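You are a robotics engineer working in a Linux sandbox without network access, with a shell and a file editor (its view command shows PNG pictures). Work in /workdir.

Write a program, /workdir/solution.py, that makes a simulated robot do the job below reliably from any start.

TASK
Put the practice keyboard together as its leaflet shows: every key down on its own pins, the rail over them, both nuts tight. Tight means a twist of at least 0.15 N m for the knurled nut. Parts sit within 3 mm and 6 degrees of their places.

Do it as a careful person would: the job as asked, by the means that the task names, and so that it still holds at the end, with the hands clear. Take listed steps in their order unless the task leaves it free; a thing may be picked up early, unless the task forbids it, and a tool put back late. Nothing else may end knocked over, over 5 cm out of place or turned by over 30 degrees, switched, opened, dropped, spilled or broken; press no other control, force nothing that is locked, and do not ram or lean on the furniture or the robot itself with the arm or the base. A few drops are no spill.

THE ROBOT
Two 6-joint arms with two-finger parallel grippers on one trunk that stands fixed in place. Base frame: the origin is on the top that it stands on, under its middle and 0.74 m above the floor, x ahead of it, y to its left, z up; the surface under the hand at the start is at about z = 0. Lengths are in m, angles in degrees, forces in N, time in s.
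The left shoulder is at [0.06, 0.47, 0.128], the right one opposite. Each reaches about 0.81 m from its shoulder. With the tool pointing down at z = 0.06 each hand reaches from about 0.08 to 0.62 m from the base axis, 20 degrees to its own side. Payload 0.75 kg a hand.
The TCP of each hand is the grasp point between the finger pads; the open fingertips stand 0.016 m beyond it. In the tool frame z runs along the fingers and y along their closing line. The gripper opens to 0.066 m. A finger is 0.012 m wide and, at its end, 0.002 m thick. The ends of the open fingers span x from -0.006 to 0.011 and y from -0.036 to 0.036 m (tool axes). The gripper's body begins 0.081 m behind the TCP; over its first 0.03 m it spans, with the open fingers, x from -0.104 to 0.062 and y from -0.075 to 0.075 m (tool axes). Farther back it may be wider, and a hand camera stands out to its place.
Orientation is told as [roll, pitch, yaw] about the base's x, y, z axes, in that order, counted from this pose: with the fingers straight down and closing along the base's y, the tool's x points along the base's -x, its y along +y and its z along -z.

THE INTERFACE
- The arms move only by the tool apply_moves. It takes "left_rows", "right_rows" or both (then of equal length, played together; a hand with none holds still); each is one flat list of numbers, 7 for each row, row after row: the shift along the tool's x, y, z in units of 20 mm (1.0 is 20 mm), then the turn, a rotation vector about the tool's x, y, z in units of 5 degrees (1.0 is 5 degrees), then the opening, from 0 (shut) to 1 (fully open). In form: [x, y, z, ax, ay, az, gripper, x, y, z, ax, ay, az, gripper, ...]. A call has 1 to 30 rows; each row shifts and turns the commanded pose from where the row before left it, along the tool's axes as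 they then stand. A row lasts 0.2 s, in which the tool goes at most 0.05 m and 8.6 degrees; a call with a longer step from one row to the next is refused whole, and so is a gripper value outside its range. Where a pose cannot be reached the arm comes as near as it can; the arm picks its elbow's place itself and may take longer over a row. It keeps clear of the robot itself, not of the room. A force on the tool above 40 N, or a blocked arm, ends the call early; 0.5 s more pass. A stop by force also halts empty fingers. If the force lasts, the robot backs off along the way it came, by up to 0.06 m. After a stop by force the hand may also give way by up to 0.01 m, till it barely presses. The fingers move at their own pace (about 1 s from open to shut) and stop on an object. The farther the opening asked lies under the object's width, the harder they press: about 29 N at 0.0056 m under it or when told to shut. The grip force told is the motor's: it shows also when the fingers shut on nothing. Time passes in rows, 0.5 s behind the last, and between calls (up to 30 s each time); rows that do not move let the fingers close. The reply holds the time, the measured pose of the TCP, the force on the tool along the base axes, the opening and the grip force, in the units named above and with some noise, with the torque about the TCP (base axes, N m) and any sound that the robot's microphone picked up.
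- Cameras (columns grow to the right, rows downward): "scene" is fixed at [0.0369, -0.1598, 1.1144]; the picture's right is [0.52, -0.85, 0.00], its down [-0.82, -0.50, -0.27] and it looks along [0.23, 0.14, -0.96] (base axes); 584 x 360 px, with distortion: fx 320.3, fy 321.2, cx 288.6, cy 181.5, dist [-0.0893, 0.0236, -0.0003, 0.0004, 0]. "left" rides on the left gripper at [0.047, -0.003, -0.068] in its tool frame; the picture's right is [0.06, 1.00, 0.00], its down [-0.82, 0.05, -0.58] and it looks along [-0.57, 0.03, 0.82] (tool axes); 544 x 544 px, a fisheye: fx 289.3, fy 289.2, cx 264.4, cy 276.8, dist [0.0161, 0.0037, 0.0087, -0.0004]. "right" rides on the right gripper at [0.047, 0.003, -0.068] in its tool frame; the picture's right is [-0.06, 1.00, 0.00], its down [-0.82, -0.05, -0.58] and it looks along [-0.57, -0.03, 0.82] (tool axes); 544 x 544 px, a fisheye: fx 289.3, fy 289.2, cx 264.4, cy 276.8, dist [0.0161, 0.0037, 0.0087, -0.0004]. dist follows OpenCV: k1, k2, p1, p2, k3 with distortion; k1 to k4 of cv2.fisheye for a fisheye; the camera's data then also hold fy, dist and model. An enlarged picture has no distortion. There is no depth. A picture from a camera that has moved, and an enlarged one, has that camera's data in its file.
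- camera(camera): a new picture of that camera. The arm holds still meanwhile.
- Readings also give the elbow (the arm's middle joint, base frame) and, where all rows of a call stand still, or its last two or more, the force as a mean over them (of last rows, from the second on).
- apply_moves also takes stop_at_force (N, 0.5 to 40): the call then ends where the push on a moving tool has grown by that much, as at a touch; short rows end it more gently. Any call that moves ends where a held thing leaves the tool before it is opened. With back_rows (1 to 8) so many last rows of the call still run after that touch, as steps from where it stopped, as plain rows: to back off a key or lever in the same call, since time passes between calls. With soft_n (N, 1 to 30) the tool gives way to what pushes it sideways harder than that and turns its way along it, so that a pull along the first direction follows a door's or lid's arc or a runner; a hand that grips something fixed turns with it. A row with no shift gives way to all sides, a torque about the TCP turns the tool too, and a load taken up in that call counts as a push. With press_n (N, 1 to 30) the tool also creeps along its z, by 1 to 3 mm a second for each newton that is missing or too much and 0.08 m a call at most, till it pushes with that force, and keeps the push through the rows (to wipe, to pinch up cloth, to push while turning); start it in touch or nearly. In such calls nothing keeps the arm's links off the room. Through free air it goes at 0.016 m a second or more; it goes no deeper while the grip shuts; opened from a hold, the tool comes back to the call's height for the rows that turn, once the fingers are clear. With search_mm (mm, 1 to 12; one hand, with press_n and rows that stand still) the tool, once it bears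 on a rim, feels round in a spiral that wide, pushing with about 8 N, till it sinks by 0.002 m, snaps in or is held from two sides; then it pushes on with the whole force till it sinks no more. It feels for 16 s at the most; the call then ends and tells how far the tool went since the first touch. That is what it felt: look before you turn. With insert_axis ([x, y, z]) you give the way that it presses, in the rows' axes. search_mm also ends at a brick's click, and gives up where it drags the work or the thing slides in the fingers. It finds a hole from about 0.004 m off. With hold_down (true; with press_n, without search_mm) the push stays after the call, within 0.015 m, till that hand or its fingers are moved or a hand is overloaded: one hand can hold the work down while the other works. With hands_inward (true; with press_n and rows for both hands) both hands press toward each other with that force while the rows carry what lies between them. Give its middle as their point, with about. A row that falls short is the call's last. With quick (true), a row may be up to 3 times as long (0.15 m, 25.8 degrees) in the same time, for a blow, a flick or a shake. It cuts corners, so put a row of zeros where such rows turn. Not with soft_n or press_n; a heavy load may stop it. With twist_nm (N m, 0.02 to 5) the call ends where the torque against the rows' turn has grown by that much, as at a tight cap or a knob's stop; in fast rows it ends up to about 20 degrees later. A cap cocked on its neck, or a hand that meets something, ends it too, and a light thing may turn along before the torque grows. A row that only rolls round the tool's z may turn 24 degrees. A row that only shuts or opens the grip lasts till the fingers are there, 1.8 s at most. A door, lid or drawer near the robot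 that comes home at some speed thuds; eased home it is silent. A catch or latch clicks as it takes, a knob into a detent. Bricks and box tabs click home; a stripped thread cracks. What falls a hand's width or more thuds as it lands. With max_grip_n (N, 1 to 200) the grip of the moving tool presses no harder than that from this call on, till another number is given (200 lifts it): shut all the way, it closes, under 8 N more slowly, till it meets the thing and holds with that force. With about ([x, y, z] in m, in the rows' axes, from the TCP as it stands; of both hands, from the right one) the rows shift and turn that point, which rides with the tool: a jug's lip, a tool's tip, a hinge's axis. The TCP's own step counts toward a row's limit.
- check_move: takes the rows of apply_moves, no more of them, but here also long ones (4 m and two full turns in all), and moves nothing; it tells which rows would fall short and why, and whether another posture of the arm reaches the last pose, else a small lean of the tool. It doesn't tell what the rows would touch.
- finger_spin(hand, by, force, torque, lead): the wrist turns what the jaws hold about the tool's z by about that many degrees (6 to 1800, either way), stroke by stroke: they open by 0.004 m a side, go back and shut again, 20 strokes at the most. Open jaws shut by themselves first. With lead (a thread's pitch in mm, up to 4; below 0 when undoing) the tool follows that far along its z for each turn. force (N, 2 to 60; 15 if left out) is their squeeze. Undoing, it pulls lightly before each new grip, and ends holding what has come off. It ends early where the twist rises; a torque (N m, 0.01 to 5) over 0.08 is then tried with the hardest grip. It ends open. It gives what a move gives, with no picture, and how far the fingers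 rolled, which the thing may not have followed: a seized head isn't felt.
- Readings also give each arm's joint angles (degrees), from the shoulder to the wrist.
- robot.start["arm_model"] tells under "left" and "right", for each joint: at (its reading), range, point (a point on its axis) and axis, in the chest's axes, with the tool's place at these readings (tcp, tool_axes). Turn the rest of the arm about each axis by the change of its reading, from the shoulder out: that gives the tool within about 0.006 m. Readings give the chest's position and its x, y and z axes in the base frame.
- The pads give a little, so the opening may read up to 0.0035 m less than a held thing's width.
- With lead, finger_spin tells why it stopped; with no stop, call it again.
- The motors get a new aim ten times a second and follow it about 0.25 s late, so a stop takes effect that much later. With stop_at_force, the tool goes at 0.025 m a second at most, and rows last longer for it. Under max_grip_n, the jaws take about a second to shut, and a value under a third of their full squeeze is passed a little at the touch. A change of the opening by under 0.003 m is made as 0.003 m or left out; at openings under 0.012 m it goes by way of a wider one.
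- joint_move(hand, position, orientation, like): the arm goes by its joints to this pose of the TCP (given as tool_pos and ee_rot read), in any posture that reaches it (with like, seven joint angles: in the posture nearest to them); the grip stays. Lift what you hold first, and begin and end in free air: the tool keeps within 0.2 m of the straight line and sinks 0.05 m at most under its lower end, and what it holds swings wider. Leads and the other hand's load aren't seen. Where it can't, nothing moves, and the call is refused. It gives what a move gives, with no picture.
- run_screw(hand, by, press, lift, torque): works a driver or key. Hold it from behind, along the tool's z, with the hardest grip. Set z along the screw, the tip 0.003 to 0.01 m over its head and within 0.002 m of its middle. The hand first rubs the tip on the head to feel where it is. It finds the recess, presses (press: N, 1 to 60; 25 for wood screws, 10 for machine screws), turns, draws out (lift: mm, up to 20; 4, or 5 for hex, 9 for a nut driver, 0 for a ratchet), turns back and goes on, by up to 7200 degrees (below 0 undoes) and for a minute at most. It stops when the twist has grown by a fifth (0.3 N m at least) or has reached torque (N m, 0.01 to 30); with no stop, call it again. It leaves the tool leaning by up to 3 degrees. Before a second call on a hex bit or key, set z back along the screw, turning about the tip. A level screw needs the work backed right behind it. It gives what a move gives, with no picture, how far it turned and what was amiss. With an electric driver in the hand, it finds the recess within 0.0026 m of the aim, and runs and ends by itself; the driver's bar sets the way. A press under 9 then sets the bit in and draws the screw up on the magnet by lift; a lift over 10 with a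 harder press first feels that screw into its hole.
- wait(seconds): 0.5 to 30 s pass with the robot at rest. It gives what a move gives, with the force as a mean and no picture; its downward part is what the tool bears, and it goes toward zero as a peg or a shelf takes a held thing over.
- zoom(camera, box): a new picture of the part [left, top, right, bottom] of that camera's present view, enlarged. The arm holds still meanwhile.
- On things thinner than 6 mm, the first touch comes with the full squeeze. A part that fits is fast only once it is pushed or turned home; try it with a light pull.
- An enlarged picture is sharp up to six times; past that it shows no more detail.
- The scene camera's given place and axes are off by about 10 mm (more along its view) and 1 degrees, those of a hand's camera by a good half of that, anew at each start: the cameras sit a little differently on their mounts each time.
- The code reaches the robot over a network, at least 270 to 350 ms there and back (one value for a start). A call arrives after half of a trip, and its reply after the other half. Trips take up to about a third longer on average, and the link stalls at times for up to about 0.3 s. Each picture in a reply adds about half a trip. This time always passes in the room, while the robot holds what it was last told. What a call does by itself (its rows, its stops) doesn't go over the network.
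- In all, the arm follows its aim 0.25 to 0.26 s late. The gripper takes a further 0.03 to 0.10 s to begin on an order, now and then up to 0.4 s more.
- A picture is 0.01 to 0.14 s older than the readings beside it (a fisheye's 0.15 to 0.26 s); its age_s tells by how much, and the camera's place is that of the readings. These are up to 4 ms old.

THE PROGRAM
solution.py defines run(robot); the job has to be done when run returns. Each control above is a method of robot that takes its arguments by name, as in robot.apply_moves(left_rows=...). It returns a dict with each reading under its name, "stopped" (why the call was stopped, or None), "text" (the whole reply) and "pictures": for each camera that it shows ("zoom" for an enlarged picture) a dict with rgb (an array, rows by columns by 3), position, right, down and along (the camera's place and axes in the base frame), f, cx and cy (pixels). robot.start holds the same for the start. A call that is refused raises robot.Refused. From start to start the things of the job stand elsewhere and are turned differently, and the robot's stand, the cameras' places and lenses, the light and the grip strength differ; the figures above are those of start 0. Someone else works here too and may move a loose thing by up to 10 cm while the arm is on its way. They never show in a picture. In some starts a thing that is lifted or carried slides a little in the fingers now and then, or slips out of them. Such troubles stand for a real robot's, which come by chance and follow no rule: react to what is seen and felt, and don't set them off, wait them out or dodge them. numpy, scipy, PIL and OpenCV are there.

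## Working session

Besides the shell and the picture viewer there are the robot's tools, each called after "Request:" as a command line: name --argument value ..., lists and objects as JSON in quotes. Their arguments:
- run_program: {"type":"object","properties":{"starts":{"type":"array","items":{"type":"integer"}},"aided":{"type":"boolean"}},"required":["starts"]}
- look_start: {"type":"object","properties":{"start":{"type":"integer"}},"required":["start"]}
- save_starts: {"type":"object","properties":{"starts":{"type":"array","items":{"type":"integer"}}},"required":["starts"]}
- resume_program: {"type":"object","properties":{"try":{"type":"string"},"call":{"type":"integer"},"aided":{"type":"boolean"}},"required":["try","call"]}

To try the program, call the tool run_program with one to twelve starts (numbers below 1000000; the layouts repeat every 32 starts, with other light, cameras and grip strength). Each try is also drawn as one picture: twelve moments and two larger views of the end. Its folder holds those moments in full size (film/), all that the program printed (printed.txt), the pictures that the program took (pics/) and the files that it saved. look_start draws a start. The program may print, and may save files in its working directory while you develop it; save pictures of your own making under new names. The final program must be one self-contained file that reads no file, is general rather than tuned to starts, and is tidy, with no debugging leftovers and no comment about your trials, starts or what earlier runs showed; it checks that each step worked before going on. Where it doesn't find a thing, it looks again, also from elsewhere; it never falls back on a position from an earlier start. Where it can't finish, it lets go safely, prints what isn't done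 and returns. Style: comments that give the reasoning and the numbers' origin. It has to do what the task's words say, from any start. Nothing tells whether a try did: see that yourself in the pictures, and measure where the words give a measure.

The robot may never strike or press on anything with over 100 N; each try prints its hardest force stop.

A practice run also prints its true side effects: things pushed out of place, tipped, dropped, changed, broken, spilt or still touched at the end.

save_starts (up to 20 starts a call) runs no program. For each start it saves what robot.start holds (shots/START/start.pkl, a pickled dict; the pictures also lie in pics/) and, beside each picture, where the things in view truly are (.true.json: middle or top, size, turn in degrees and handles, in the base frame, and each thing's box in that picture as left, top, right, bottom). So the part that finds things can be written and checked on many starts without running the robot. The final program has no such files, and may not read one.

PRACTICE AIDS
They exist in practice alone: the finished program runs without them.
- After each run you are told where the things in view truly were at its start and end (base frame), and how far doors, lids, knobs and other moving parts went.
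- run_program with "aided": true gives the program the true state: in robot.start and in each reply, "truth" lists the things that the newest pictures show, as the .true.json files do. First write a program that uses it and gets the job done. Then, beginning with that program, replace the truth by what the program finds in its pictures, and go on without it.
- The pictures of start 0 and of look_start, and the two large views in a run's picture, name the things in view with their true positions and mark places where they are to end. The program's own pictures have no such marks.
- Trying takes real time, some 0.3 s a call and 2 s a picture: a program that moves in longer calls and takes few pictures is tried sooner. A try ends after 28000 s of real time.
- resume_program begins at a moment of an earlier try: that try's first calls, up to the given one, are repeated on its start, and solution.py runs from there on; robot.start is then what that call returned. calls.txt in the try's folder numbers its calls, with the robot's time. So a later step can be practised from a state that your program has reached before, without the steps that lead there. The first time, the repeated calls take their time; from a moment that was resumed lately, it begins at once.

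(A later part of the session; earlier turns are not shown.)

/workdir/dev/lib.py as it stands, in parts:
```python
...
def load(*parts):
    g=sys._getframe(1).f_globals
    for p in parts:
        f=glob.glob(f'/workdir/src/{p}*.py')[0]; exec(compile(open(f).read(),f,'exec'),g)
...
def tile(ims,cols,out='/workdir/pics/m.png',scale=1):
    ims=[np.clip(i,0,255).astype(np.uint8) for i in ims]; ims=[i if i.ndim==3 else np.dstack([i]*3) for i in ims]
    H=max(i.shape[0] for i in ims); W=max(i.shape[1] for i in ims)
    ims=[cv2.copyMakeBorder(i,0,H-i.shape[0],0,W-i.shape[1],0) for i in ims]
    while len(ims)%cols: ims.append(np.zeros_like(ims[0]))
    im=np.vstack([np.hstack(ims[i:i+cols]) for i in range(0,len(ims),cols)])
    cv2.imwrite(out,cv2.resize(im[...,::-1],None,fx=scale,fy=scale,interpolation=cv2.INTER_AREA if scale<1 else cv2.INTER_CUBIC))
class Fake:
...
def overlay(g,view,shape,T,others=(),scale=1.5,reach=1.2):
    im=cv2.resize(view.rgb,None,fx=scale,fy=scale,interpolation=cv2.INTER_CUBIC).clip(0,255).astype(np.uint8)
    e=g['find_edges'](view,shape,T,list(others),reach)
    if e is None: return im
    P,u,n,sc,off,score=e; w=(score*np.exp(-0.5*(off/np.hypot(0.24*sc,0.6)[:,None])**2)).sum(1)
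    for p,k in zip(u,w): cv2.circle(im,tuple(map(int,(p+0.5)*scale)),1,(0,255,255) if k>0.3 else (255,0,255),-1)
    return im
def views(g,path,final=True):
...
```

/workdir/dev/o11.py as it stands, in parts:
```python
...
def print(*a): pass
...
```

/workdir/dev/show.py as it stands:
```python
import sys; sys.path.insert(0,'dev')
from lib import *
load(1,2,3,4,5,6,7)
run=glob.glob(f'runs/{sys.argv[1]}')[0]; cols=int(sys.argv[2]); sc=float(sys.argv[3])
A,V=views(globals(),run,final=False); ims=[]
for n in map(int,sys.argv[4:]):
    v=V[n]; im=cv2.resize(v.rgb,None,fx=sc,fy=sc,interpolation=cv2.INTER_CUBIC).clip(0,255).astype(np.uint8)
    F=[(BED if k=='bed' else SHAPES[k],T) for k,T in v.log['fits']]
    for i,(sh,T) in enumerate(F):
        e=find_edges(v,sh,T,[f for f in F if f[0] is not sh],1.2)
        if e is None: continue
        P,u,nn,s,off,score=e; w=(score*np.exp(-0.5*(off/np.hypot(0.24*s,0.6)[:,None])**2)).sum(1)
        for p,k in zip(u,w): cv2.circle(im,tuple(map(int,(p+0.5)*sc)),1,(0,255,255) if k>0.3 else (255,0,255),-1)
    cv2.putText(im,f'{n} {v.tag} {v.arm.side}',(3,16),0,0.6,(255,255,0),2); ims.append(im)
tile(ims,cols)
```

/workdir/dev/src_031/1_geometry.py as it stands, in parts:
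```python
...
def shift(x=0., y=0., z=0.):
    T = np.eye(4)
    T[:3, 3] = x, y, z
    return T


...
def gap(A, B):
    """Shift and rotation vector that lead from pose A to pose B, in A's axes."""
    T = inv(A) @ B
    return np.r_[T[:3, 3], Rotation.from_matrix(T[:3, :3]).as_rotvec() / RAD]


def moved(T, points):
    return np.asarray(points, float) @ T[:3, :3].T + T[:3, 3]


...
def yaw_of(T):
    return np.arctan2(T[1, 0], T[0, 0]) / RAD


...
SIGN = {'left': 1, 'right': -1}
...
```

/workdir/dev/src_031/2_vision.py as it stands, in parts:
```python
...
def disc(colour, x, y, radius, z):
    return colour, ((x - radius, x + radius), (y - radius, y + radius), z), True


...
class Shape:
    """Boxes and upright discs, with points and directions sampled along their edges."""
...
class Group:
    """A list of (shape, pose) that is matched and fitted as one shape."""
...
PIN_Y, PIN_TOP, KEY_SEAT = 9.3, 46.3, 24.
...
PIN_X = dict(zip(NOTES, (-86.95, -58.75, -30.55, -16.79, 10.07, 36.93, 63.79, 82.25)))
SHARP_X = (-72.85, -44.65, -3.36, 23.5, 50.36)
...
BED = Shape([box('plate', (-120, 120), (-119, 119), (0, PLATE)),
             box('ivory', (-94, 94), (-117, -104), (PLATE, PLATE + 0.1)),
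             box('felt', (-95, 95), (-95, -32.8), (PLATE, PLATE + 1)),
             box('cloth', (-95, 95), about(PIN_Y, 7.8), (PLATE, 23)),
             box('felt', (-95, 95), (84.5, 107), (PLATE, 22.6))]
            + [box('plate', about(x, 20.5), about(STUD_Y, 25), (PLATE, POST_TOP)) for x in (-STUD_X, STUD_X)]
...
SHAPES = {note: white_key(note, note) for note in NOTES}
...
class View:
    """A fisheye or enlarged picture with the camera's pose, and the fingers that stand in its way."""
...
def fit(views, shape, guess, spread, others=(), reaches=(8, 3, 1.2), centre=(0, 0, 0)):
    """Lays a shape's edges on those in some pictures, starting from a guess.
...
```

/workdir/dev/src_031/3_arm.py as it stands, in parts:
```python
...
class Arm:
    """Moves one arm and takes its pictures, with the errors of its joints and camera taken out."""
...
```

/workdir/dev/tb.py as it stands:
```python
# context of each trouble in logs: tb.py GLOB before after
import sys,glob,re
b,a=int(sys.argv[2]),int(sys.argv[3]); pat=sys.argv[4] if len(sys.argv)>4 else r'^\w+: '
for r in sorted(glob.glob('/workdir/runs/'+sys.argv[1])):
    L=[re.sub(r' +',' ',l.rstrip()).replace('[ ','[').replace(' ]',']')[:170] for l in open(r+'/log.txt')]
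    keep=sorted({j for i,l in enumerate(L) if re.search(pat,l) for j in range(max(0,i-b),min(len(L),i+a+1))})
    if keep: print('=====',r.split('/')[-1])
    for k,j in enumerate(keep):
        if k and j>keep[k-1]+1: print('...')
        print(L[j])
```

View /workdir/runs/031_start221/film.png

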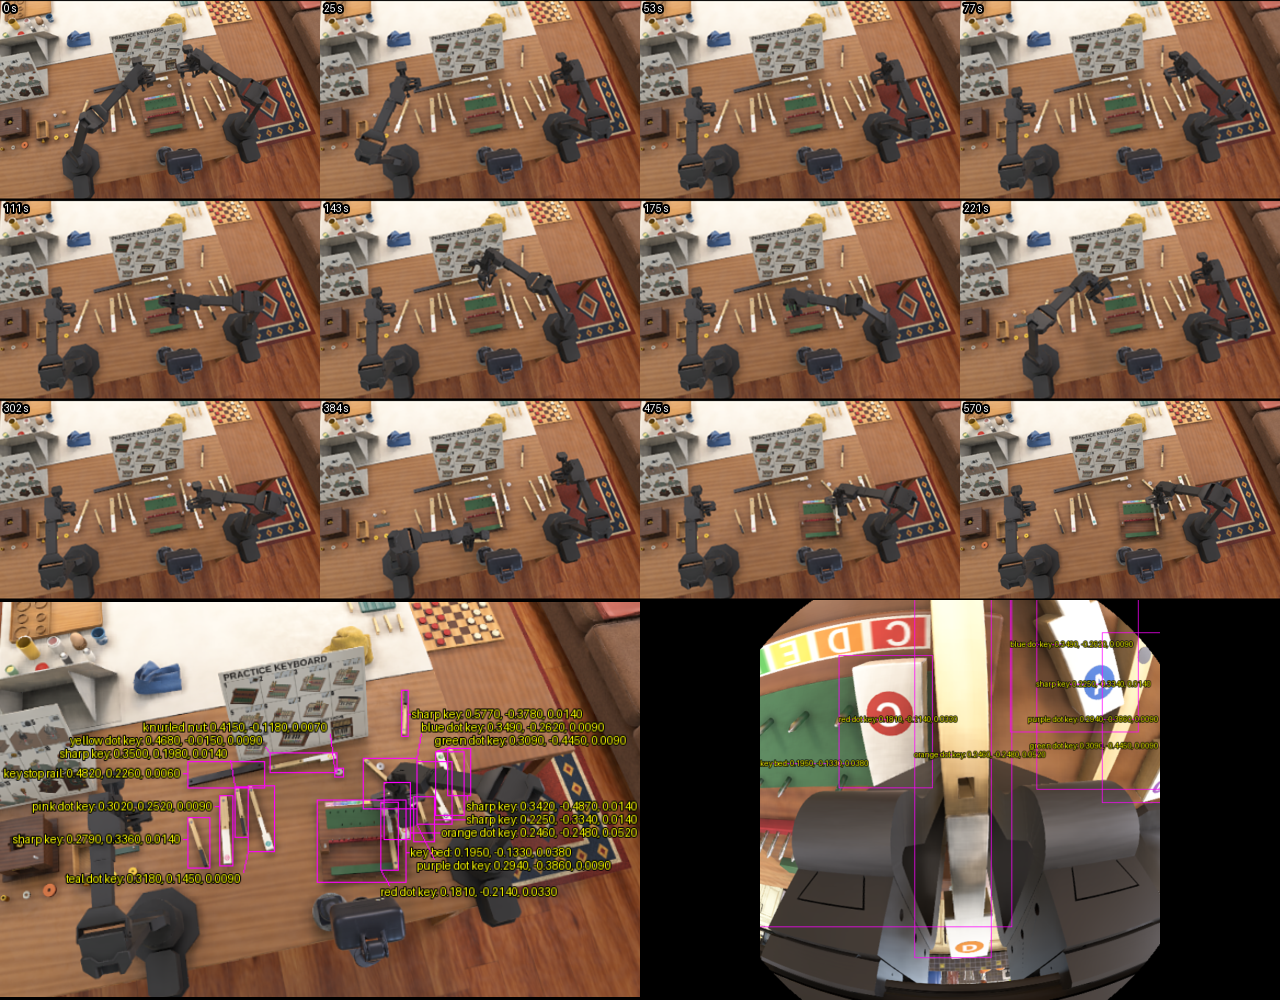

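```bash
cd /workdir; cut -c1-200 runs/031_start221/log.txt | sed -n '90,130p'; grep -n TEXT runs/031_start221/log.txt | head -1 | cut -c1-700; cat dev/n1.py; python3 dev/n1.py 031_start221 54 57 | cut -c1-220; python3 dev/show.py 031_start221 3 0.8 50 51 52 54 55 56
```

```text
   track [21.   0.4] [0.55 0.34] [-0.19  0.  ]
  held 56 0.10 1 [ 0.26  0.38 -0.13  0.21 -0.    0.06]
    TEXT t: 485.7 | left_tool_pos: [0.2814, 0.4618, 0.2066] | left_ee_rot: [-3.7, -0.1, -0.9] | left_force: [0.2, 0.3, -0.1] | left_ft_torque: [-0.01, 0.03, 0.04] | left_opening: 0.0231 | left_grasp_f
orange: stopped in row 4 (right hand): the force on the tool passed its limit at 58 N (the readings are from after the stop); the commanded pose is now the measured one
   anchor right [ 0.09 -0.12  0.   -0.27 -0.03  0.37]
  held 57 0.13 7 [ 1.63  0.72  1.07  2.76 -0.   -0.21]
    TEXT t: 497.5 | left_tool_pos: [0.2814, 0.4618, 0.2066] | left_ee_rot: [-3.7, -0.1, -0.9] | left_force: [0.0, 0.2, 0.1] | left_ft_torque: [0.03, 0.02, 0.04] | left_opening: 0.0231 | left_grasp_for
orange: stopped in row 6 (right hand): the force on the tool passed its limit at 48 N (the readings are from after the stop); the commanded pose is now the measured one
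   anchor right [-0.05  0.01 -0.06  0.09  0.08 -0.46]
   track [ 0.  -3.6] [0.82 0.  ] [-0.04  0.  ]
  held 58 0.09 1 [ 0.73  0.17  0.1   0.71  0.   -0.  ]
    TEXT t: 510.0 | left_tool_pos: [0.2815, 0.4618, 0.2066] | left_ee_rot: [-3.7, -0.1, -0.9] | left_force: [-0.1, 0.0, -0.7] | left_ft_torque: [0.01, -0.01, 0.0] | left_opening: 0.0231 | left_grasp_f
orange: stopped in row 7 (right hand): the force on the tool passed its limit at 43 N (the readings are from after the stop); the commanded pose is now the measured one
   track [ 0.  -1.2] [ 0.94 -0.  ] [0.43 0.  ]
  held 59 0.09 1 [ 0.43  0.42  0.12  1.21 -0.01 -0.13]
    TEXT t: 522.1 | left_tool_pos: [0.2815, 0.4618, 0.2066] | left_ee_rot: [-3.7, -0.1, -0.9] | left_force: [-0.3, 0.4, 0.3] | left_ft_torque: [0.0, 0.01, 0.0] | left_opening: 0.0231 | left_grasp_forc
orange: stopped in row 6 (right hand): the force on the tool passed its limit at 50 N (the readings are from after the stop); the commanded pose is now the measured one
   anchor right [ 0.14 -0.05 -0.04 -0.35  0.02  0.24]
   track [ 4.  -0.8] [0.85 0.  ] [ 0.5 -0. ]
  held 60 0.06 1 [ 0.19  0.18  0.02  0.52 -0.   -0.48]
    TEXT t: 533.9 | left_tool_pos: [0.2815, 0.4618, 0.2066] | left_ee_rot: [-3.7, -0.1, -0.9] | left_force: [-0.7, -0.6, 0.2] | left_ft_torque: [-0.03, -0.01, 0.0] | left_opening: 0.0231 | left_grasp_
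orange: stopped in row 4 (right hand): the force on the tool passed its limit at 40 N (the readings are from after the stop); the commanded pose is now the measured one
Stopped: too many tries. Not done: orange, yellow, green, teal, blue, purple, pink, sharp, sharp, sharp, sharp, sharp, rail, nut, nut
   anchor right [ 0.02  0.03 -0.17  0.09  0.63  0.01]
   track [0. 0.] [ 0.89 -0.  ] [ 0.89 -0.  ]
  held 61 unmoved
    TEXT t: 545.9 | left_tool_pos: [0.2815, 0.4618, 0.2066] | left_ee_rot: [-3.7, -0.1, -0.9] | left_force: [-0.4, 0.5, -0.1] | left_ft_torque: [-0.02, 0.02, 0.02] | left_opening: 0.0231 | left_grasp_
While taking the hands away: stopped in row 6 (right hand): the force on the tool passed its limit at 48 N (the readings are from after the stop); the commanded pose is now the measured one
   anchor right [ 0.04  0.01 -0.11 -0.18  0.54 -0.11]
   track [0. 0.] [0.92 0.  ] [0.92 0.  ]
  held 62 unmoved
    TEXT t: 558.0 | left_tool_pos: [0.2815, 0.4618, 0.2066] | left_ee_rot: [-3.7, -0.1, -0.9] | left_force: [0.3, -0.5, -0.1] | left_ft_torque: [0.0, -0.04, 0.0] | left_opening: 0.0231 | left_grasp_fo
While taking the hands away: stopped in row 6 (right hand): the force on the tool passed its limit at 53 N (the readings are from after the stop); the commanded pose is now the measured one
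   track [0. 0.] [ 0.85 -0.  ] [ 0.85 -0.  ]
  held 63 unmoved
    TEXT t: 570.1 | left_tool_pos: [0.2815, 0.4618, 0.2066] | left_ee_rot: [-3.7, -0.1, -0.9] | left_force: [-0.5, -0.2, -0.4] | left_ft_torque: [0.0, 0.03, 0.0] | left_opening: 0.0231 | left_grasp_fo
While taking the hands away: stopped in row 6 (right hand): the force on the tool passed its limit at 47 N (the readings are from after the stop); the commanded pose is now the measured one
87:    TEXT t: 474.4 | left_tool_pos: [0.2814, 0.4618, 0.2066] | left_ee_rot: [-3.7, -0.1, -0.9] | left_force: [0.2, 0.1, -1.0] | left_ft_torque: [-0.03, -0.01, 0.01] | left_opening: 0.0231 | left_grasp_force: 0.0 | left_joint angles: [-1.2, -26.0, 0.0, 119.4, 3.7, 86.6, -2.4] | left_elbow: [-0.0179, 0.468, 0.4241] | right_tool_pos: [0.2315, -0.2338, 0.0526] | right_ee_rot: [-0.7, -8.5, 174.9] | right_force: [1.4, 1.6, 0.4] | right_ [-0.   -4.11 -2.5   0.95  3.74  5.1 ]
import sys; sys.path.insert(0,'dev')
from lib import *
load(1,2,3,4,5,6,7)
np.set_printoptions(precision=1,suppress=True,linewidth=200)
run=glob.glob(f'runs/{sys.argv[1]}')[0]; C=pickle.load(open(run+'/calls.pkl','rb')); lo,hi=int(sys.argv[2]),int(sys.argv[3])
for side,n,t,cmd,q,lag,F,M,w,o in C:
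    if lo<=n<=hi:
        A=forward(side,cmd[-1].astype(float)); B=forward(side,q)
        print(n,t,len(cmd)-1,'at',moved(B,[0,0,12]),'cmd-at',moved(A,[0,0,12])-moved(B,[0,0,12]),'dq',cmd[-1]-q,'F',F,'w%.1f'%w)
print(q)
54 447.4 6 at [ 254.1 -102.7   70.6] cmd-at [1.5 1.  1.6] dq [-0.1 -0.1 -0.1 -0.2 -0.2  0.1] F [0.0, 0.5, 1.2] w12.1
54 449.5 6 at [ 254.8 -102.2   69.6] cmd-at [1.1 0.5 2.4] dq [-0.  -0.3  0.1 -0.3 -0.2  0.2] F [-1.2, 0.4, 2.1] w12.1
54 451.5 6 at [ 254.8 -103.2   70.1] cmd-at [1.1 1.2 2. ] dq [-0.  -0.2 -0.1 -0.2 -0.2 -0.2] F [0.8, 1.4, 2.1] w12.1
54 453.9 8 at [ 259.4 -101.4   56.5] cmd-at [-3.4 -0.1 -2.3] dq [ 0.3  0.1  0.2  0.4  0.  -0.3] F [2.1, 2.8, 5.8] w12.1
55 456.9 6 at [ 258.  -101.8   68.6] cmd-at [ 0.9  6.6 17.1] dq [ 0.1 -1.6 -1.2  0.3  0.5 -0.3] F [0.3, 0.2, -4.5] w12.1
55 457.9 1 at [ 258.1 -101.5   69.1] cmd-at [ 0.8  6.3 16.6] dq [ 0.1 -1.6 -1.1  0.2  0.4 -0.2] F [0.4, 0.7, -4.6] w12.1
55 472.1 53 at [ 226.3 -237.6   42.5] cmd-at [-0.5 -4.4 -5.6] dq [-0.1  0.6  0.6 -0.6 -0.3 -3. ] F [-0.8, 1.5, 15.8] w12.8
56 474.4 8 at [ 229.7 -233.5   40.7] cmd-at [ -4.5 -11.2 -31.4] dq [ 0.   4.1  2.5 -1.  -3.7 -5.1] F [1.4, 1.6, 0.4] w11.9
56 475.4 1 at [ 229.2 -233.6   40.9] cmd-at [ 0.5  0.1 -0.2] dq [-0.   0.   0.  -0.  -0.1 -0.2] F [0.0, 2.2, -1.3] w11.9
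56 478.6 8 at [ 231.3 -233.9  118. ] cmd-at [2.4 2.8 6.9] dq [ 0.1 -0.8 -0.6 -0.2 -0.1  1.1] F [0.4, 0.2, -4.9] w11.7
56 483.3 9 at [ 227.3 -243.1   38.9] cmd-at [-2.1 -1.3 -4.7] dq [ 0.1  0.6  0.4  0.  -0.3  0.1] F [0.0, 0.2, 15.1] w9.4
57 485.7 8 at [ 228.8 -245.    33. ] cmd-at [ -5.5   0.9 -24.9] dq [ 0.7  3.7  1.5  0.8 -4.1 -0.8] F [-0.3, -1.8, -1.8] w8.5
57 486.8 1 at [ 228.  -244.9   33.3] cmd-at [ 0.7 -0.1 -0.3] dq [-0.1  0.   0.  -0.  -0.2 -0.1] F [0.0, -1.9, -3.0] w8.3
57 490.2 9 at [ 230.5 -242.6  118.4] cmd-at [ 2.1 -0.1  4.1] dq [-0.1 -0.7 -0.2 -0.4 -0.1  0.4] F [0.3, 0.7, -4.6] w8.3
57 494.9 9 at [ 224.7 -243.7   34.5] cmd-at [-1.  -0.3 -1.6] dq [ 0.2  0.   0.3 -0.  -0.4 -0.3] F [1.0, -1.3, 11.6] w8.3
[  45.5    5.5  124.5    9.4   61.2 -137.8]
```

View /workdir/pics/m.png

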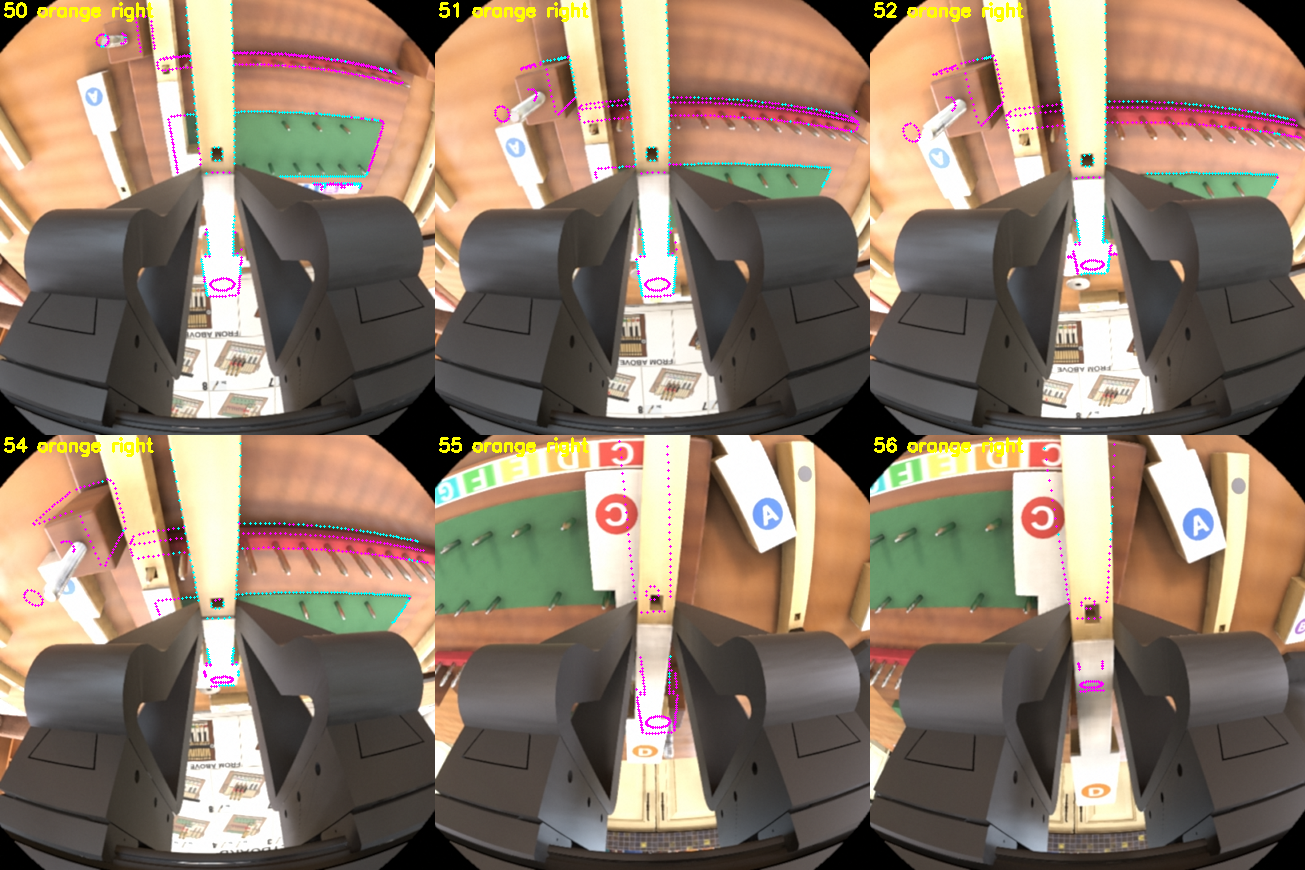

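```bash
cd /workdir; cat dev/show.py | cut -c1-250; cat > dev/p1.py <<'EOF'
import sys; sys.path.insert(0,'dev')
from lib import *
load(1,2,3,4,5,6,7,8)
run='runs/031_start221'; A,V=views(globals(),run,False); S=pickle.load(open(run+'/states.pkl','rb'))
bed=S[1]['bed']; print(bed[:2,3],yaw_of(bed), A['right'].errors)
red=shift(PIN_X['red'],PIN_Y,KEY_SEAT); shape=Group([(BED,np.eye(4)),(SHAPES['red'],red)]); ims=[]
for n in (50,51,52,53,54):
    v=V[n]; key=[T for k,T in v.log['fits'] if k=='orange'][-1]; others=[(SHAPES['orange'],key)]
    print(n,v.q)
    for sp,re in (([2.5,2.5,1.5,.3,.3,.6],(4,2,1.2)),([5,5,3,1.5,1.5,1.5],(8,4,2,1.2)),([12,12,5,3,3,3],(16,8,4,2,1.2))):
        T,q,H,c=fit([v],shape,bed,sp,others,re); print('   %.2f'%q,c,gap(bed,T))
    ims.append(overlay(globals(),v,shape,T,others))
tile(ims[:2]+ims[-2:],2,scale=0.85)
EOF
python3 dev/p1.py
```

```text
import sys; sys.path.insert(0,'dev')
from lib import *
load(1,2,3,4,5,6,7)
run=glob.glob(f'runs/{sys.argv[1]}')[0]; cols=int(sys.argv[2]); sc=float(sys.argv[3])
A,V=views(globals(),run,final=False); ims=[]
for n in map(int,sys.argv[4:]):
    v=V[n]; im=cv2.resize(v.rgb,None,fx=sc,fy=sc,interpolation=cv2.INTER_CUBIC).clip(0,255).astype(np.uint8)
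    F=[(BED if k=='bed' else SHAPES[k],T) for k,T in v.log['fits']]
    for i,(sh,T) in enumerate(F):
        e=find_edges(v,sh,T,[f for f in F if f[0] is not sh],1.2)
        if e is None: continue
        P,u,nn,s,off,score=e; w=(score*np.exp(-0.5*(off/np.hypot(0.24*s,0.6)[:,None])**2)).sum(1)
        for p,k in zip(u,w): cv2.circle(im,tuple(map(int,(p+0.5)*sc)),1,(0,255,255) if k>0.3 else (255,0,255),-1)
    cv2.putText(im,f'{n} {v.tag} {v.arm.side}',(3,16),0,0.6,(255,255,0),2); ims.append(im)
tile(ims,cols)
[249.79 -38.44] 89.25292916694532 [-0.39  0.05 -0.24  1.32 -0.36 -1.75 -3.02  7.24 -6.22 -0.26  0.09 -0.02  0.02  0.69 -0.66]
50 [ 63.38  13.9   92.67 -10.07  70.35  68.11]
   0.47 232 [-0.46  1.49  2.89  0.06  0.03  0.21]
   0.56 234 [-0.11  2.18  5.05  0.92  0.36 -0.04]
   0.60 236 [ 0.27  2.8   7.32  2.19  0.01 -0.03]
51 [ 66.75  14.28  99.92 -10.77  62.96  72.67]
   0.37 183 [-0.06  2.66  3.6  -0.12 -0.08 -0.01]
   0.56 180 [-3.44  2.66  3.71 -1.06 -0.51  0.01]
   0.53 183 [-3.39  2.68  3.76 -1.15 -0.71  0.06]
52 [ 66.86  15.03 102.59 -12.16  58.69  74.35]
   0.43 168 [ 0.05  2.14  2.61 -0.17 -0.08  0.02]
   0.54 172 [-3.48  1.96  2.33 -1.1  -0.34  0.07]
   0.57 171 [-3.53  1.87  2.15 -1.29 -0.4   0.08]
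53 [ 72.38  12.43 105.75 -25.35  58.25  86.84]
   0.61 173 [-0.45  2.03  1.97 -0.17 -0.06  0.06]
   0.42 175 [-1.38  2.48  2.96  0.73 -1.87  1.45]
   0.47 171 [-1.26  2.52  2.88  0.23 -2.8   1.62]
54 [ 72.47  13.84 107.01 -27.06  55.19  89.4 ]
   0.56 160 [-0.44  1.83  1.77 -0.22 -0.07  0.03]
   0.64 166 [-4.58  1.19  0.92 -1.27 -0.12  0.01]
   0.64 166 [-4.73  0.88  0.46 -1.67 -0.17  0.02]
```

View /workdir/pics/m.png

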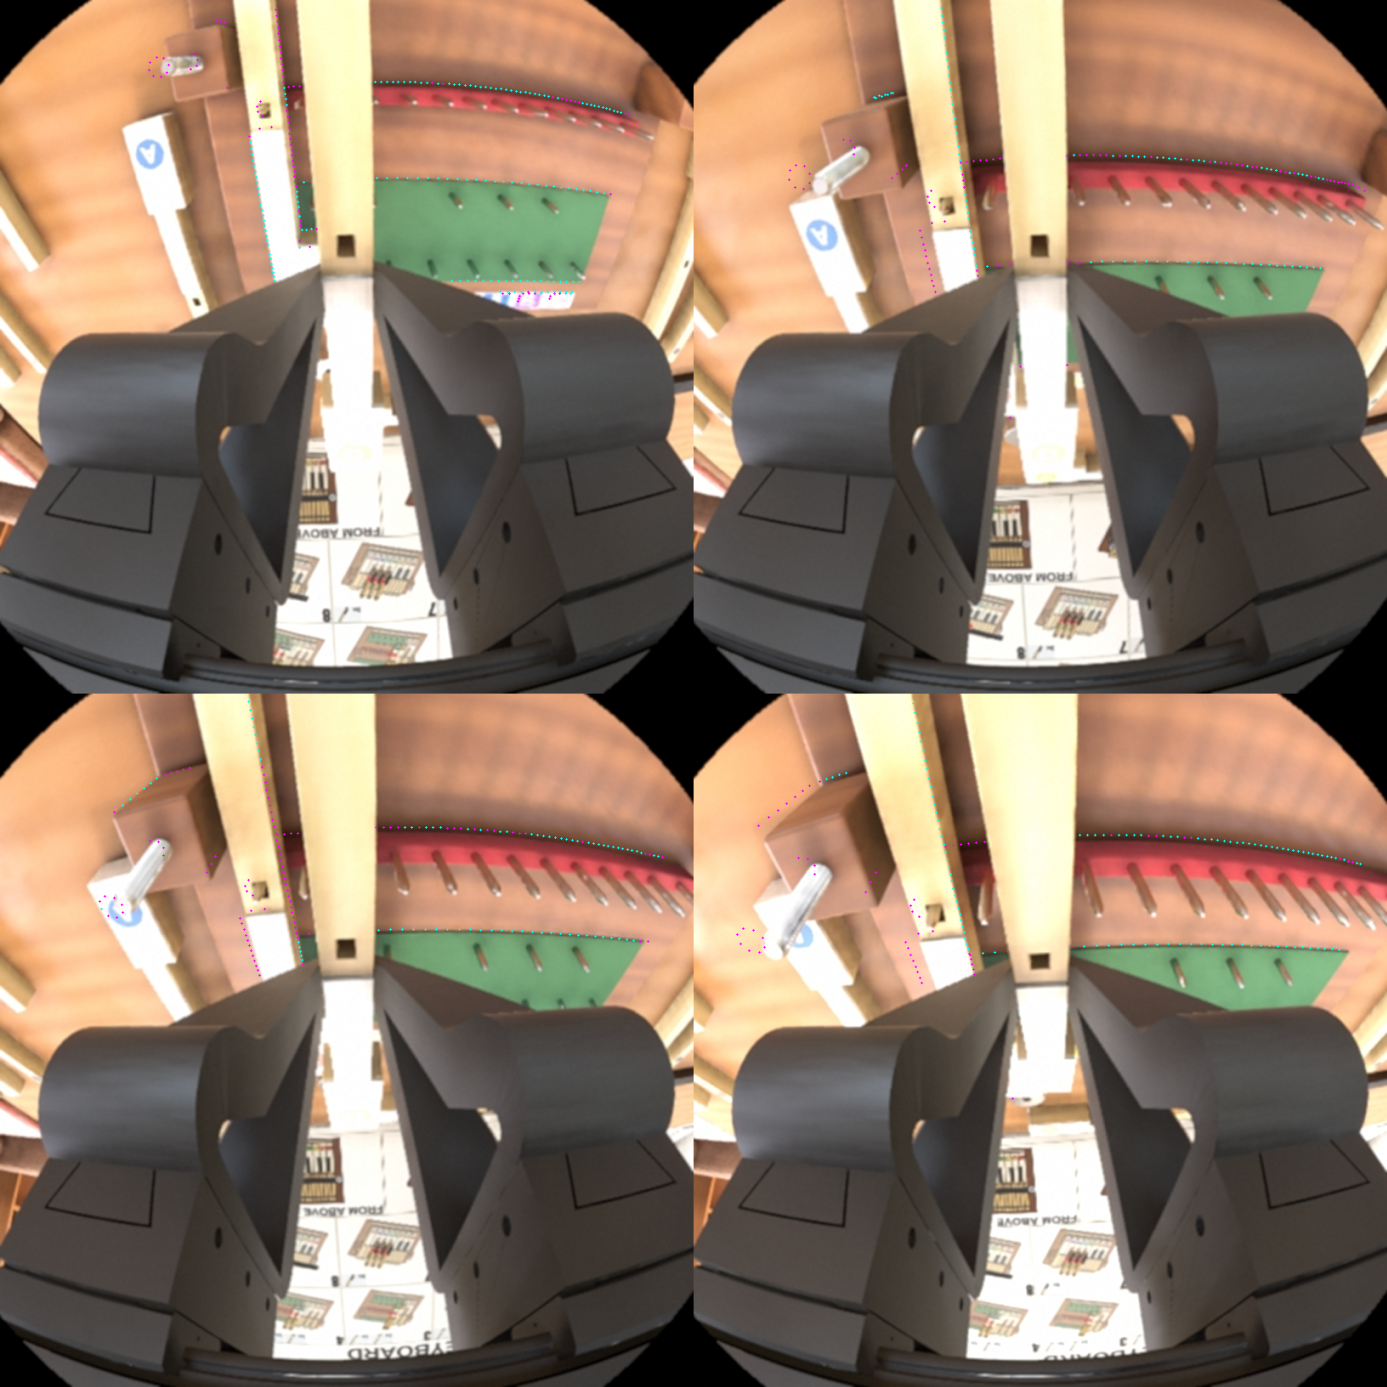

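```bash
cd /workdir; cat > dev/p2.py <<'EOF'
import sys; sys.path.insert(0,'dev')
from lib import *
import builtins
load(1,2,3,4,5,6,7,8)
def cases(run,every=1):
    st=int(run.split('start')[1]); log=sum((pickle.load(open(f,'rb')) for f in sorted(glob.glob(run+'/log*.pkl'))),[]); S=pickle.load(open(run+'/states.pkl','rb'))
    A={s:Arm(Fake(st),s) for s in SIGN}; prev=S[0]['bed']; k=0
    for n,l in enumerate(log):
        F=dict(l['fits'])
        if 'bed' not in F: continue
        s=[x for x in S if x['n']<=n][-1]
        if s['n']>n-5 and n<S[0]['n']+5: prev=s['bed']
        k+=1
        if k%every==0:
            a=A[l['side']]; a.errors=l['errors']; a.width=l['width']; v=View(dict(l['pic'],rgb=cv2.imdecode(l['jpg'],1)[...,::-1]),a,l['q']); v.n=n; v.tag=l['tag']
            seated=[(SHAPES[kd],seat) for kd,p,seat in s['parts'] if seat is not None]
            others=[(SHAPES[kd],T) for kd,T in F.items() if kd!='bed']+[(SHAPES[kd],p) for kd,p,seat in s['parts'] if seat is None and p is not None and kd not in F]
            yield v,s['bed'],seated,others,F['bed']
class Full(Group):
    def __init__(self,members):
        self.members=members
        self.points=np.vstack([moved(T,s.points) for s,T in members]); self.tangents=np.vstack([s.tangents@T[:3,:3].T for s,T in members])
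        self.bounds=np.array([self.points.min(0)-1,self.points.max(0)+1])
PINS=Shape([disc('steel',x,PIN_Y,1.5,(PIN_TOP-1,PIN_TOP)) for x in [*PIN_X.values(),*SHARP_X]],step=1.5)
if __name__=='__main__':
  for run in sys.argv[2:]:
    R={k:[] for k in 'ofp'}
    for v,bed,seated,others,T0 in cases(run,int(sys.argv[1])):
        if v.tag in ('nut',): continue
        M=[(BED,np.eye(4))]+seated
        for k,sh in (('o',Group(M)),('f',Full(M)),('p',Full(M+[(PINS,np.eye(4))]))):
            T,q,H,c=fit([v],sh,bed,[2.5,2.5,1.5,.3,.3,.6],others,(4,2,1.2)); R[k].append([v.n,q,c,*gap(bed,T)])
    pickle.dump(R,open('/tmp/p2_'+run.split('/')[-1]+'.pkl','wb'))
    for k,r in R.items():
        r=np.array(r); builtins.print(run[5:],k,len(r),'q %.2f min %.2f n %d'%(r[:,1].mean(),r[:,1].min(),r[:,2].min()),'mean',r[:,3:].mean(0),'sd',r[:,3:].std(0),'max',abs(r[:,3:6]).max(0),flush=True)
EOF
(OMP_NUM_THREADS=1 timeout 570 python3 dev/p2.py 3 runs/031_start{200,211,193,236} > /tmp/a.out 2>&1 &); OMP_NUM_THREADS=1 timeout 280 python3 dev/p2.py 1 runs/031_start221; python3 - <<'EOF'
import pickle,numpy as np
np.set_printoptions(precision=2,suppress=True,linewidth=200)
R=pickle.load(open('/tmp/p2_031_start221.pkl','rb'))
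for k in R: print(k); print(np.array(R[k]))
EOF
OMP_NUM_THREADS=1 timeout 280 python3 dev/p2.py 3 runs/031_start{246,248,249}; cat /tmp/a.out
```

```text
031_start221 o 9 q 0.53 min 0.40 n 94 mean [ 0.36  1.25  1.64 -0.05 -0.03  0.06] sd [0.97 0.88 1.12 0.12 0.03 0.05] max [2.77 2.6  3.55]
031_start221 f 9 q 0.56 min 0.49 n 199 mean [-0.28  0.04 -0.05  0.06 -0.04  0.03] sd [0.49 0.23 0.34 0.09 0.21 0.03] max [0.88 0.41 0.57]
031_start221 p 9 q 0.53 min 0.43 n 199 mean [-0.22  0.16  0.16  0.1  -0.02  0.03] sd [0.46 0.21 0.48 0.1  0.2  0.03] max [0.78 0.62 1.13]
o
[[ 39.     0.67 252.     0.5    0.17   0.29  -0.02  -0.02   0.09]
 [ 40.     0.56 125.     0.59   0.39   0.67   0.02  -0.01   0.08]
 [ 41.     0.54  94.     0.81   0.44   0.74   0.07  -0.04   0.09]
 [ 42.     0.53 205.     2.77   0.29   0.44   0.12   0.01   0.06]
 [ 50.     0.49 232.    -0.45   1.53   2.89   0.06   0.01   0.18]
 [ 51.     0.4  183.    -0.08   2.6    3.55  -0.11  -0.07  -0.01]
 [ 52.     0.42 165.     0.05   2.13   2.61  -0.16  -0.07   0.02]
 [ 53.     0.61 171.    -0.48   1.95   1.85  -0.22  -0.07   0.05]
 [ 54.     0.57 159.    -0.47   1.78   1.73  -0.19  -0.05   0.  ]]
f
[[ 39.     0.65 571.     0.27   0.1   -0.57  -0.02   0.07   0.02]
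 [ 40.     0.59 309.     0.65   0.25  -0.23   0.05   0.29   0.07]
 [ 41.     0.7  199.     0.02   0.33  -0.06   0.18   0.23   0.04]
 [ 42.     0.51 480.    -0.04   0.08  -0.35   0.23   0.07   0.01]
 [ 50.     0.53 580.    -0.68   0.03   0.43   0.04  -0.05   0.05]
 [ 51.     0.55 472.    -0.88  -0.26  -0.17  -0.02  -0.31   0.06]
 [ 52.     0.5  432.    -0.62  -0.41  -0.25  -0.01  -0.12   0.  ]
 [ 53.     0.55 462.    -0.65   0.02   0.22   0.09  -0.29  -0.01]
 [ 54.     0.49 427.    -0.6    0.2    0.47  -0.    -0.25   0.  ]]
p
[[ 39.     0.65 571.     0.27   0.1   -0.57  -0.02   0.07   0.02]
 [ 40.     0.59 309.     0.65   0.25  -0.23   0.05   0.29   0.07]
 [ 41.     0.7  199.     0.02   0.33  -0.06   0.18   0.23   0.04]
 [ 42.     0.49 605.     0.03   0.11  -0.22   0.17   0.09   0.04]
 [ 50.     0.5  722.    -0.68  -0.06   0.09   0.06  -0.27   0.03]
 [ 51.     0.5  628.    -0.78  -0.05   0.3    0.1   -0.28  -0.02]
 [ 52.     0.43 570.    -0.41  -0.06   0.54  -0.04  -0.     0.03]
 [ 53.     0.48 609.    -0.62   0.17   0.47   0.17  -0.25   0.01]
 [ 54.     0.44 565.    -0.42   0.62   1.13   0.27  -0.05   0.07]]
031_start246 o 19 q 0.67 min 0.50 n 98 mean [ 0.12  0.02  0.36 -0.05 -0.   -0.02] sd [0.22 0.26 0.19 0.17 0.15 0.12] max [0.65 0.67 0.76]
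031_start246 f 19 q 0.67 min 0.45 n 233 mean [ 0.03  0.05  0.13 -0.03 -0.02 -0.05] sd [0.24 0.26 0.35 0.22 0.22 0.11] max [0.6  0.7  0.92]
031_start246 p 19 q 0.65 min 0.47 n 293 mean [ 0.06  0.05  0.1  -0.04 -0.02 -0.05] sd [0.27 0.26 0.37 0.22 0.22 0.11] max [0.63 0.7  0.93]
031_start248 o 18 q 0.67 min 0.61 n 154 mean [ 0.14  0.05  0.08 -0.23  0.06 -0.02] sd [0.29 0.26 0.18 0.12 0.09 0.11] max [0.84 0.66 0.43]
031_start248 f 18 q 0.70 min 0.61 n 337 mean [ 0.05 -0.01  0.02 -0.27  0.03 -0.01] sd [0.29 0.27 0.19 0.14 0.11 0.12] max [0.63 0.63 0.47]
031_start248 p 18 q 0.68 min 0.60 n 337 mean [ 0.04 -0.03  0.   -0.27  0.03 -0.  ] sd [0.3  0.28 0.18 0.13 0.11 0.13] max [0.63 0.61 0.41]
031_start249 o 19 q 0.63 min 0.52 n 112 mean [ 0.06  0.1   0.41 -0.11 -0.13  0.  ] sd [0.74 0.71 0.32 0.17 0.22 0.11] max [1.43 1.52 1.15]
031_start249 f 19 q 0.64 min 0.46 n 276 mean [-0.06  0.15  0.01 -0.09 -0.13 -0.02] sd [0.67 0.71 0.53 0.23 0.26 0.11] max [1.17 1.32 1.6 ]
031_start249 p 19 q 0.63 min 0.46 n 379 mean [ 0.05  0.12  0.02 -0.1  -0.15 -0.03] sd [0.76 0.69 0.44 0.23 0.26 0.09] max [1.64 1.34 1.11]
031_start200 o 18 q 0.62 min 0.28 n 107 mean [-0.05 -0.11 -0.08 -0.26  0.07 -0.04] sd [0.28 0.42 0.4  0.14 0.09 0.22] max [0.63 1.4  1.58]
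031_start200 f 18 q 0.65 min 0.44 n 254 mean [-0.08 -0.07 -0.12 -0.34  0.01 -0.03] sd [0.27 0.27 0.2  0.13 0.1  0.12] max [0.79 0.69 0.67]
031_start200 p 18 q 0.64 min 0.45 n 301 mean [-0.09 -0.08 -0.14 -0.34 -0.   -0.03] sd [0.26 0.26 0.22 0.12 0.1  0.13] max [0.78 0.69 0.77]
031_start211 o 19 q 0.67 min 0.47 n 139 mean [ 0.25  0.02  0.14  0.06 -0.09 -0.03] sd [0.72 0.51 0.41 0.16 0.12 0.23] max [2.86 1.61 1.03]
031_start211 f 19 q 0.71 min 0.51 n 303 mean [ 0.1   0.03  0.01  0.15 -0.2  -0.07] sd [0.34 0.54 0.29 0.2  0.16 0.18] max [0.88 1.58 0.62]
031_start211 p 19 q 0.68 min 0.50 n 325 mean [ 0.08  0.02 -0.    0.15 -0.2  -0.06] sd [0.35 0.54 0.29 0.2  0.16 0.17] max [0.89 1.62 0.62]
031_start193 o 18 q 0.56 min 0.30 n 124 mean [-0.08 -0.03 -0.36 -0.1   0.1  -0.01] sd [0.68 0.75 0.51 0.19 0.17 0.25] max [1.2  1.62 1.48]
031_start193 f 18 q 0.59 min 0.51 n 256 mean [-0.06 -0.02 -0.14 -0.19 -0.19  0.03] sd [0.71 0.81 0.36 0.26 0.19 0.26] max [1.2  1.96 0.9 ]
031_start193 p 18 q 0.57 min 0.46 n 256 mean [-0.06 -0.06 -0.14 -0.16 -0.2   0.03] sd [0.71 0.8  0.33 0.23 0.21 0.27] max [1.2  2.01 0.9 ]
```

```bash
cd /workdir; grep -n -i "rail" runs/031_start251/log.txt | cut -c1-200 | head -20; python3 dev/tb.py '031_start236' 14 6 'did not follow' | cut -c1-260 | head -70
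```

```text
19:  found rail [521.3  184.26   0.  ] 14 0 tilt 0 err 8
327:rail: no hand gets to it
334:  found rail [521.51 184.09   0.  ] -166 0 tilt 0 err 8
335:rail: no hand gets to it
340:  found rail [521.65 184.21   0.  ] 14 0 tilt 0 err 8
341:rail: no hand gets to it
349:  found rail [520.38 183.96   0.  ] 14 0 tilt 0 err 8
350:rail: no hand gets to it
354:  found rail [521.45 183.79   0.  ] 14 0 tilt 0 err 7
355:rail: no hand gets to it
360:  found rail [521.76 184.49   0.  ] -166 0 tilt 0 err 8
361:rail: no hand gets to it
365:  found rail [521.27 183.66   0.  ] 14 0 tilt 0 err 7
366:rail: no hand gets to it
367:Stopped: too many tries. Not done: rail, nut, nut
===== 031_start236
 bed 174 ['0.46'] [0.6 -0.88 0.17 0.31 -0.31 -0.06]
 SEATED 174 0.89 [-0.06 -0.17 4.69 0.68 0.11 0.06] ([0.337, -0.01, 0.073], 0, -120.0)
tighten left 46 -1.0 t 1325.2
 anchor left [-0.03 0.24 -0.54 0. 0.2 -0.02]
 bed 175 ['0.67'] [0.5 1.43 0.28 -0.03 0.13 0.29]
 grip 23.4 [0.08 0.09 1.5] ([0.337, -0.01, 0.073], 0, -118.0)
 stroke 1479.6 q6 159 None [0.12, 0.05, 0.03] [0.1 -0.15 4.71] ([0.337, -0.01, 0.072], 0, -64.0) 0
 bed 176 ['0.60'] [-0.16 -0.17 0.35 0.01 0.29 -0.07]
 grip 22.4 [-1.01 0.16 2.92] ([0.337, -0.01, 0.072], 0, -64.0)
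 stroke 1503.8 q6 159 None [0.17, -0.01, 0.02] [-0.96 0.85 3.08] ([0.337, -0.01, 0.071], 0, -18.0) 0
 bed 177 ['0.59'] [-0.25 0.22 0.21 0.06 0.2 0.1]
 grip 22.4 [0.11 0.03 2.89] ([0.337, -0.01, 0.071], 0, -18.0)
 stroke 1530.7 q6 159 None [0.16, 0.12, 0.04] [-0.28 -0.08 3.21] ([0.337, -0.01, 0.071], 0, 27.0) 0
 TEXT t: 1536.8 | left_tool_pos: [0.307, -0.0272, 0.0759] | left_ee_rot: [0.3, -0.6, 90.7] | left_force: [-1.0, -12.1, 0.6] | left_ft_torque: [0.04, 0.07, -0.28] | left_o
nut: the arm did not follow
 TEXT t: 1541.3 | left_tool_pos: [0.3387, -0.0091, 0.1295] | left_ee_rot: [-1.2, -0.8, 95.8] | left_force: [-3.2, 5.5, -2.9] | left_ft_torque: [-0.17, -0.15, -0.04] | lef
nut: the arm did not follow
 anchor left [0.03 -0.11 2.82 -0.1 -1.69 -0.03]
 anchor right [-0.08 -0.4 0.21 0.01 0.18 -0.18]
 bed 180 ['0.63'] [-2.62 0.09 -0.21 -0.02 0.19 -0.83]
 review nut 0.74 [0.09 -3.18 -3.83 -0.18 0.04 0.]
tighten left 46 -1.0 t 1556.7
 anchor left [0.15 -0.25 0.29 -0.11 0.36 0.07]
```

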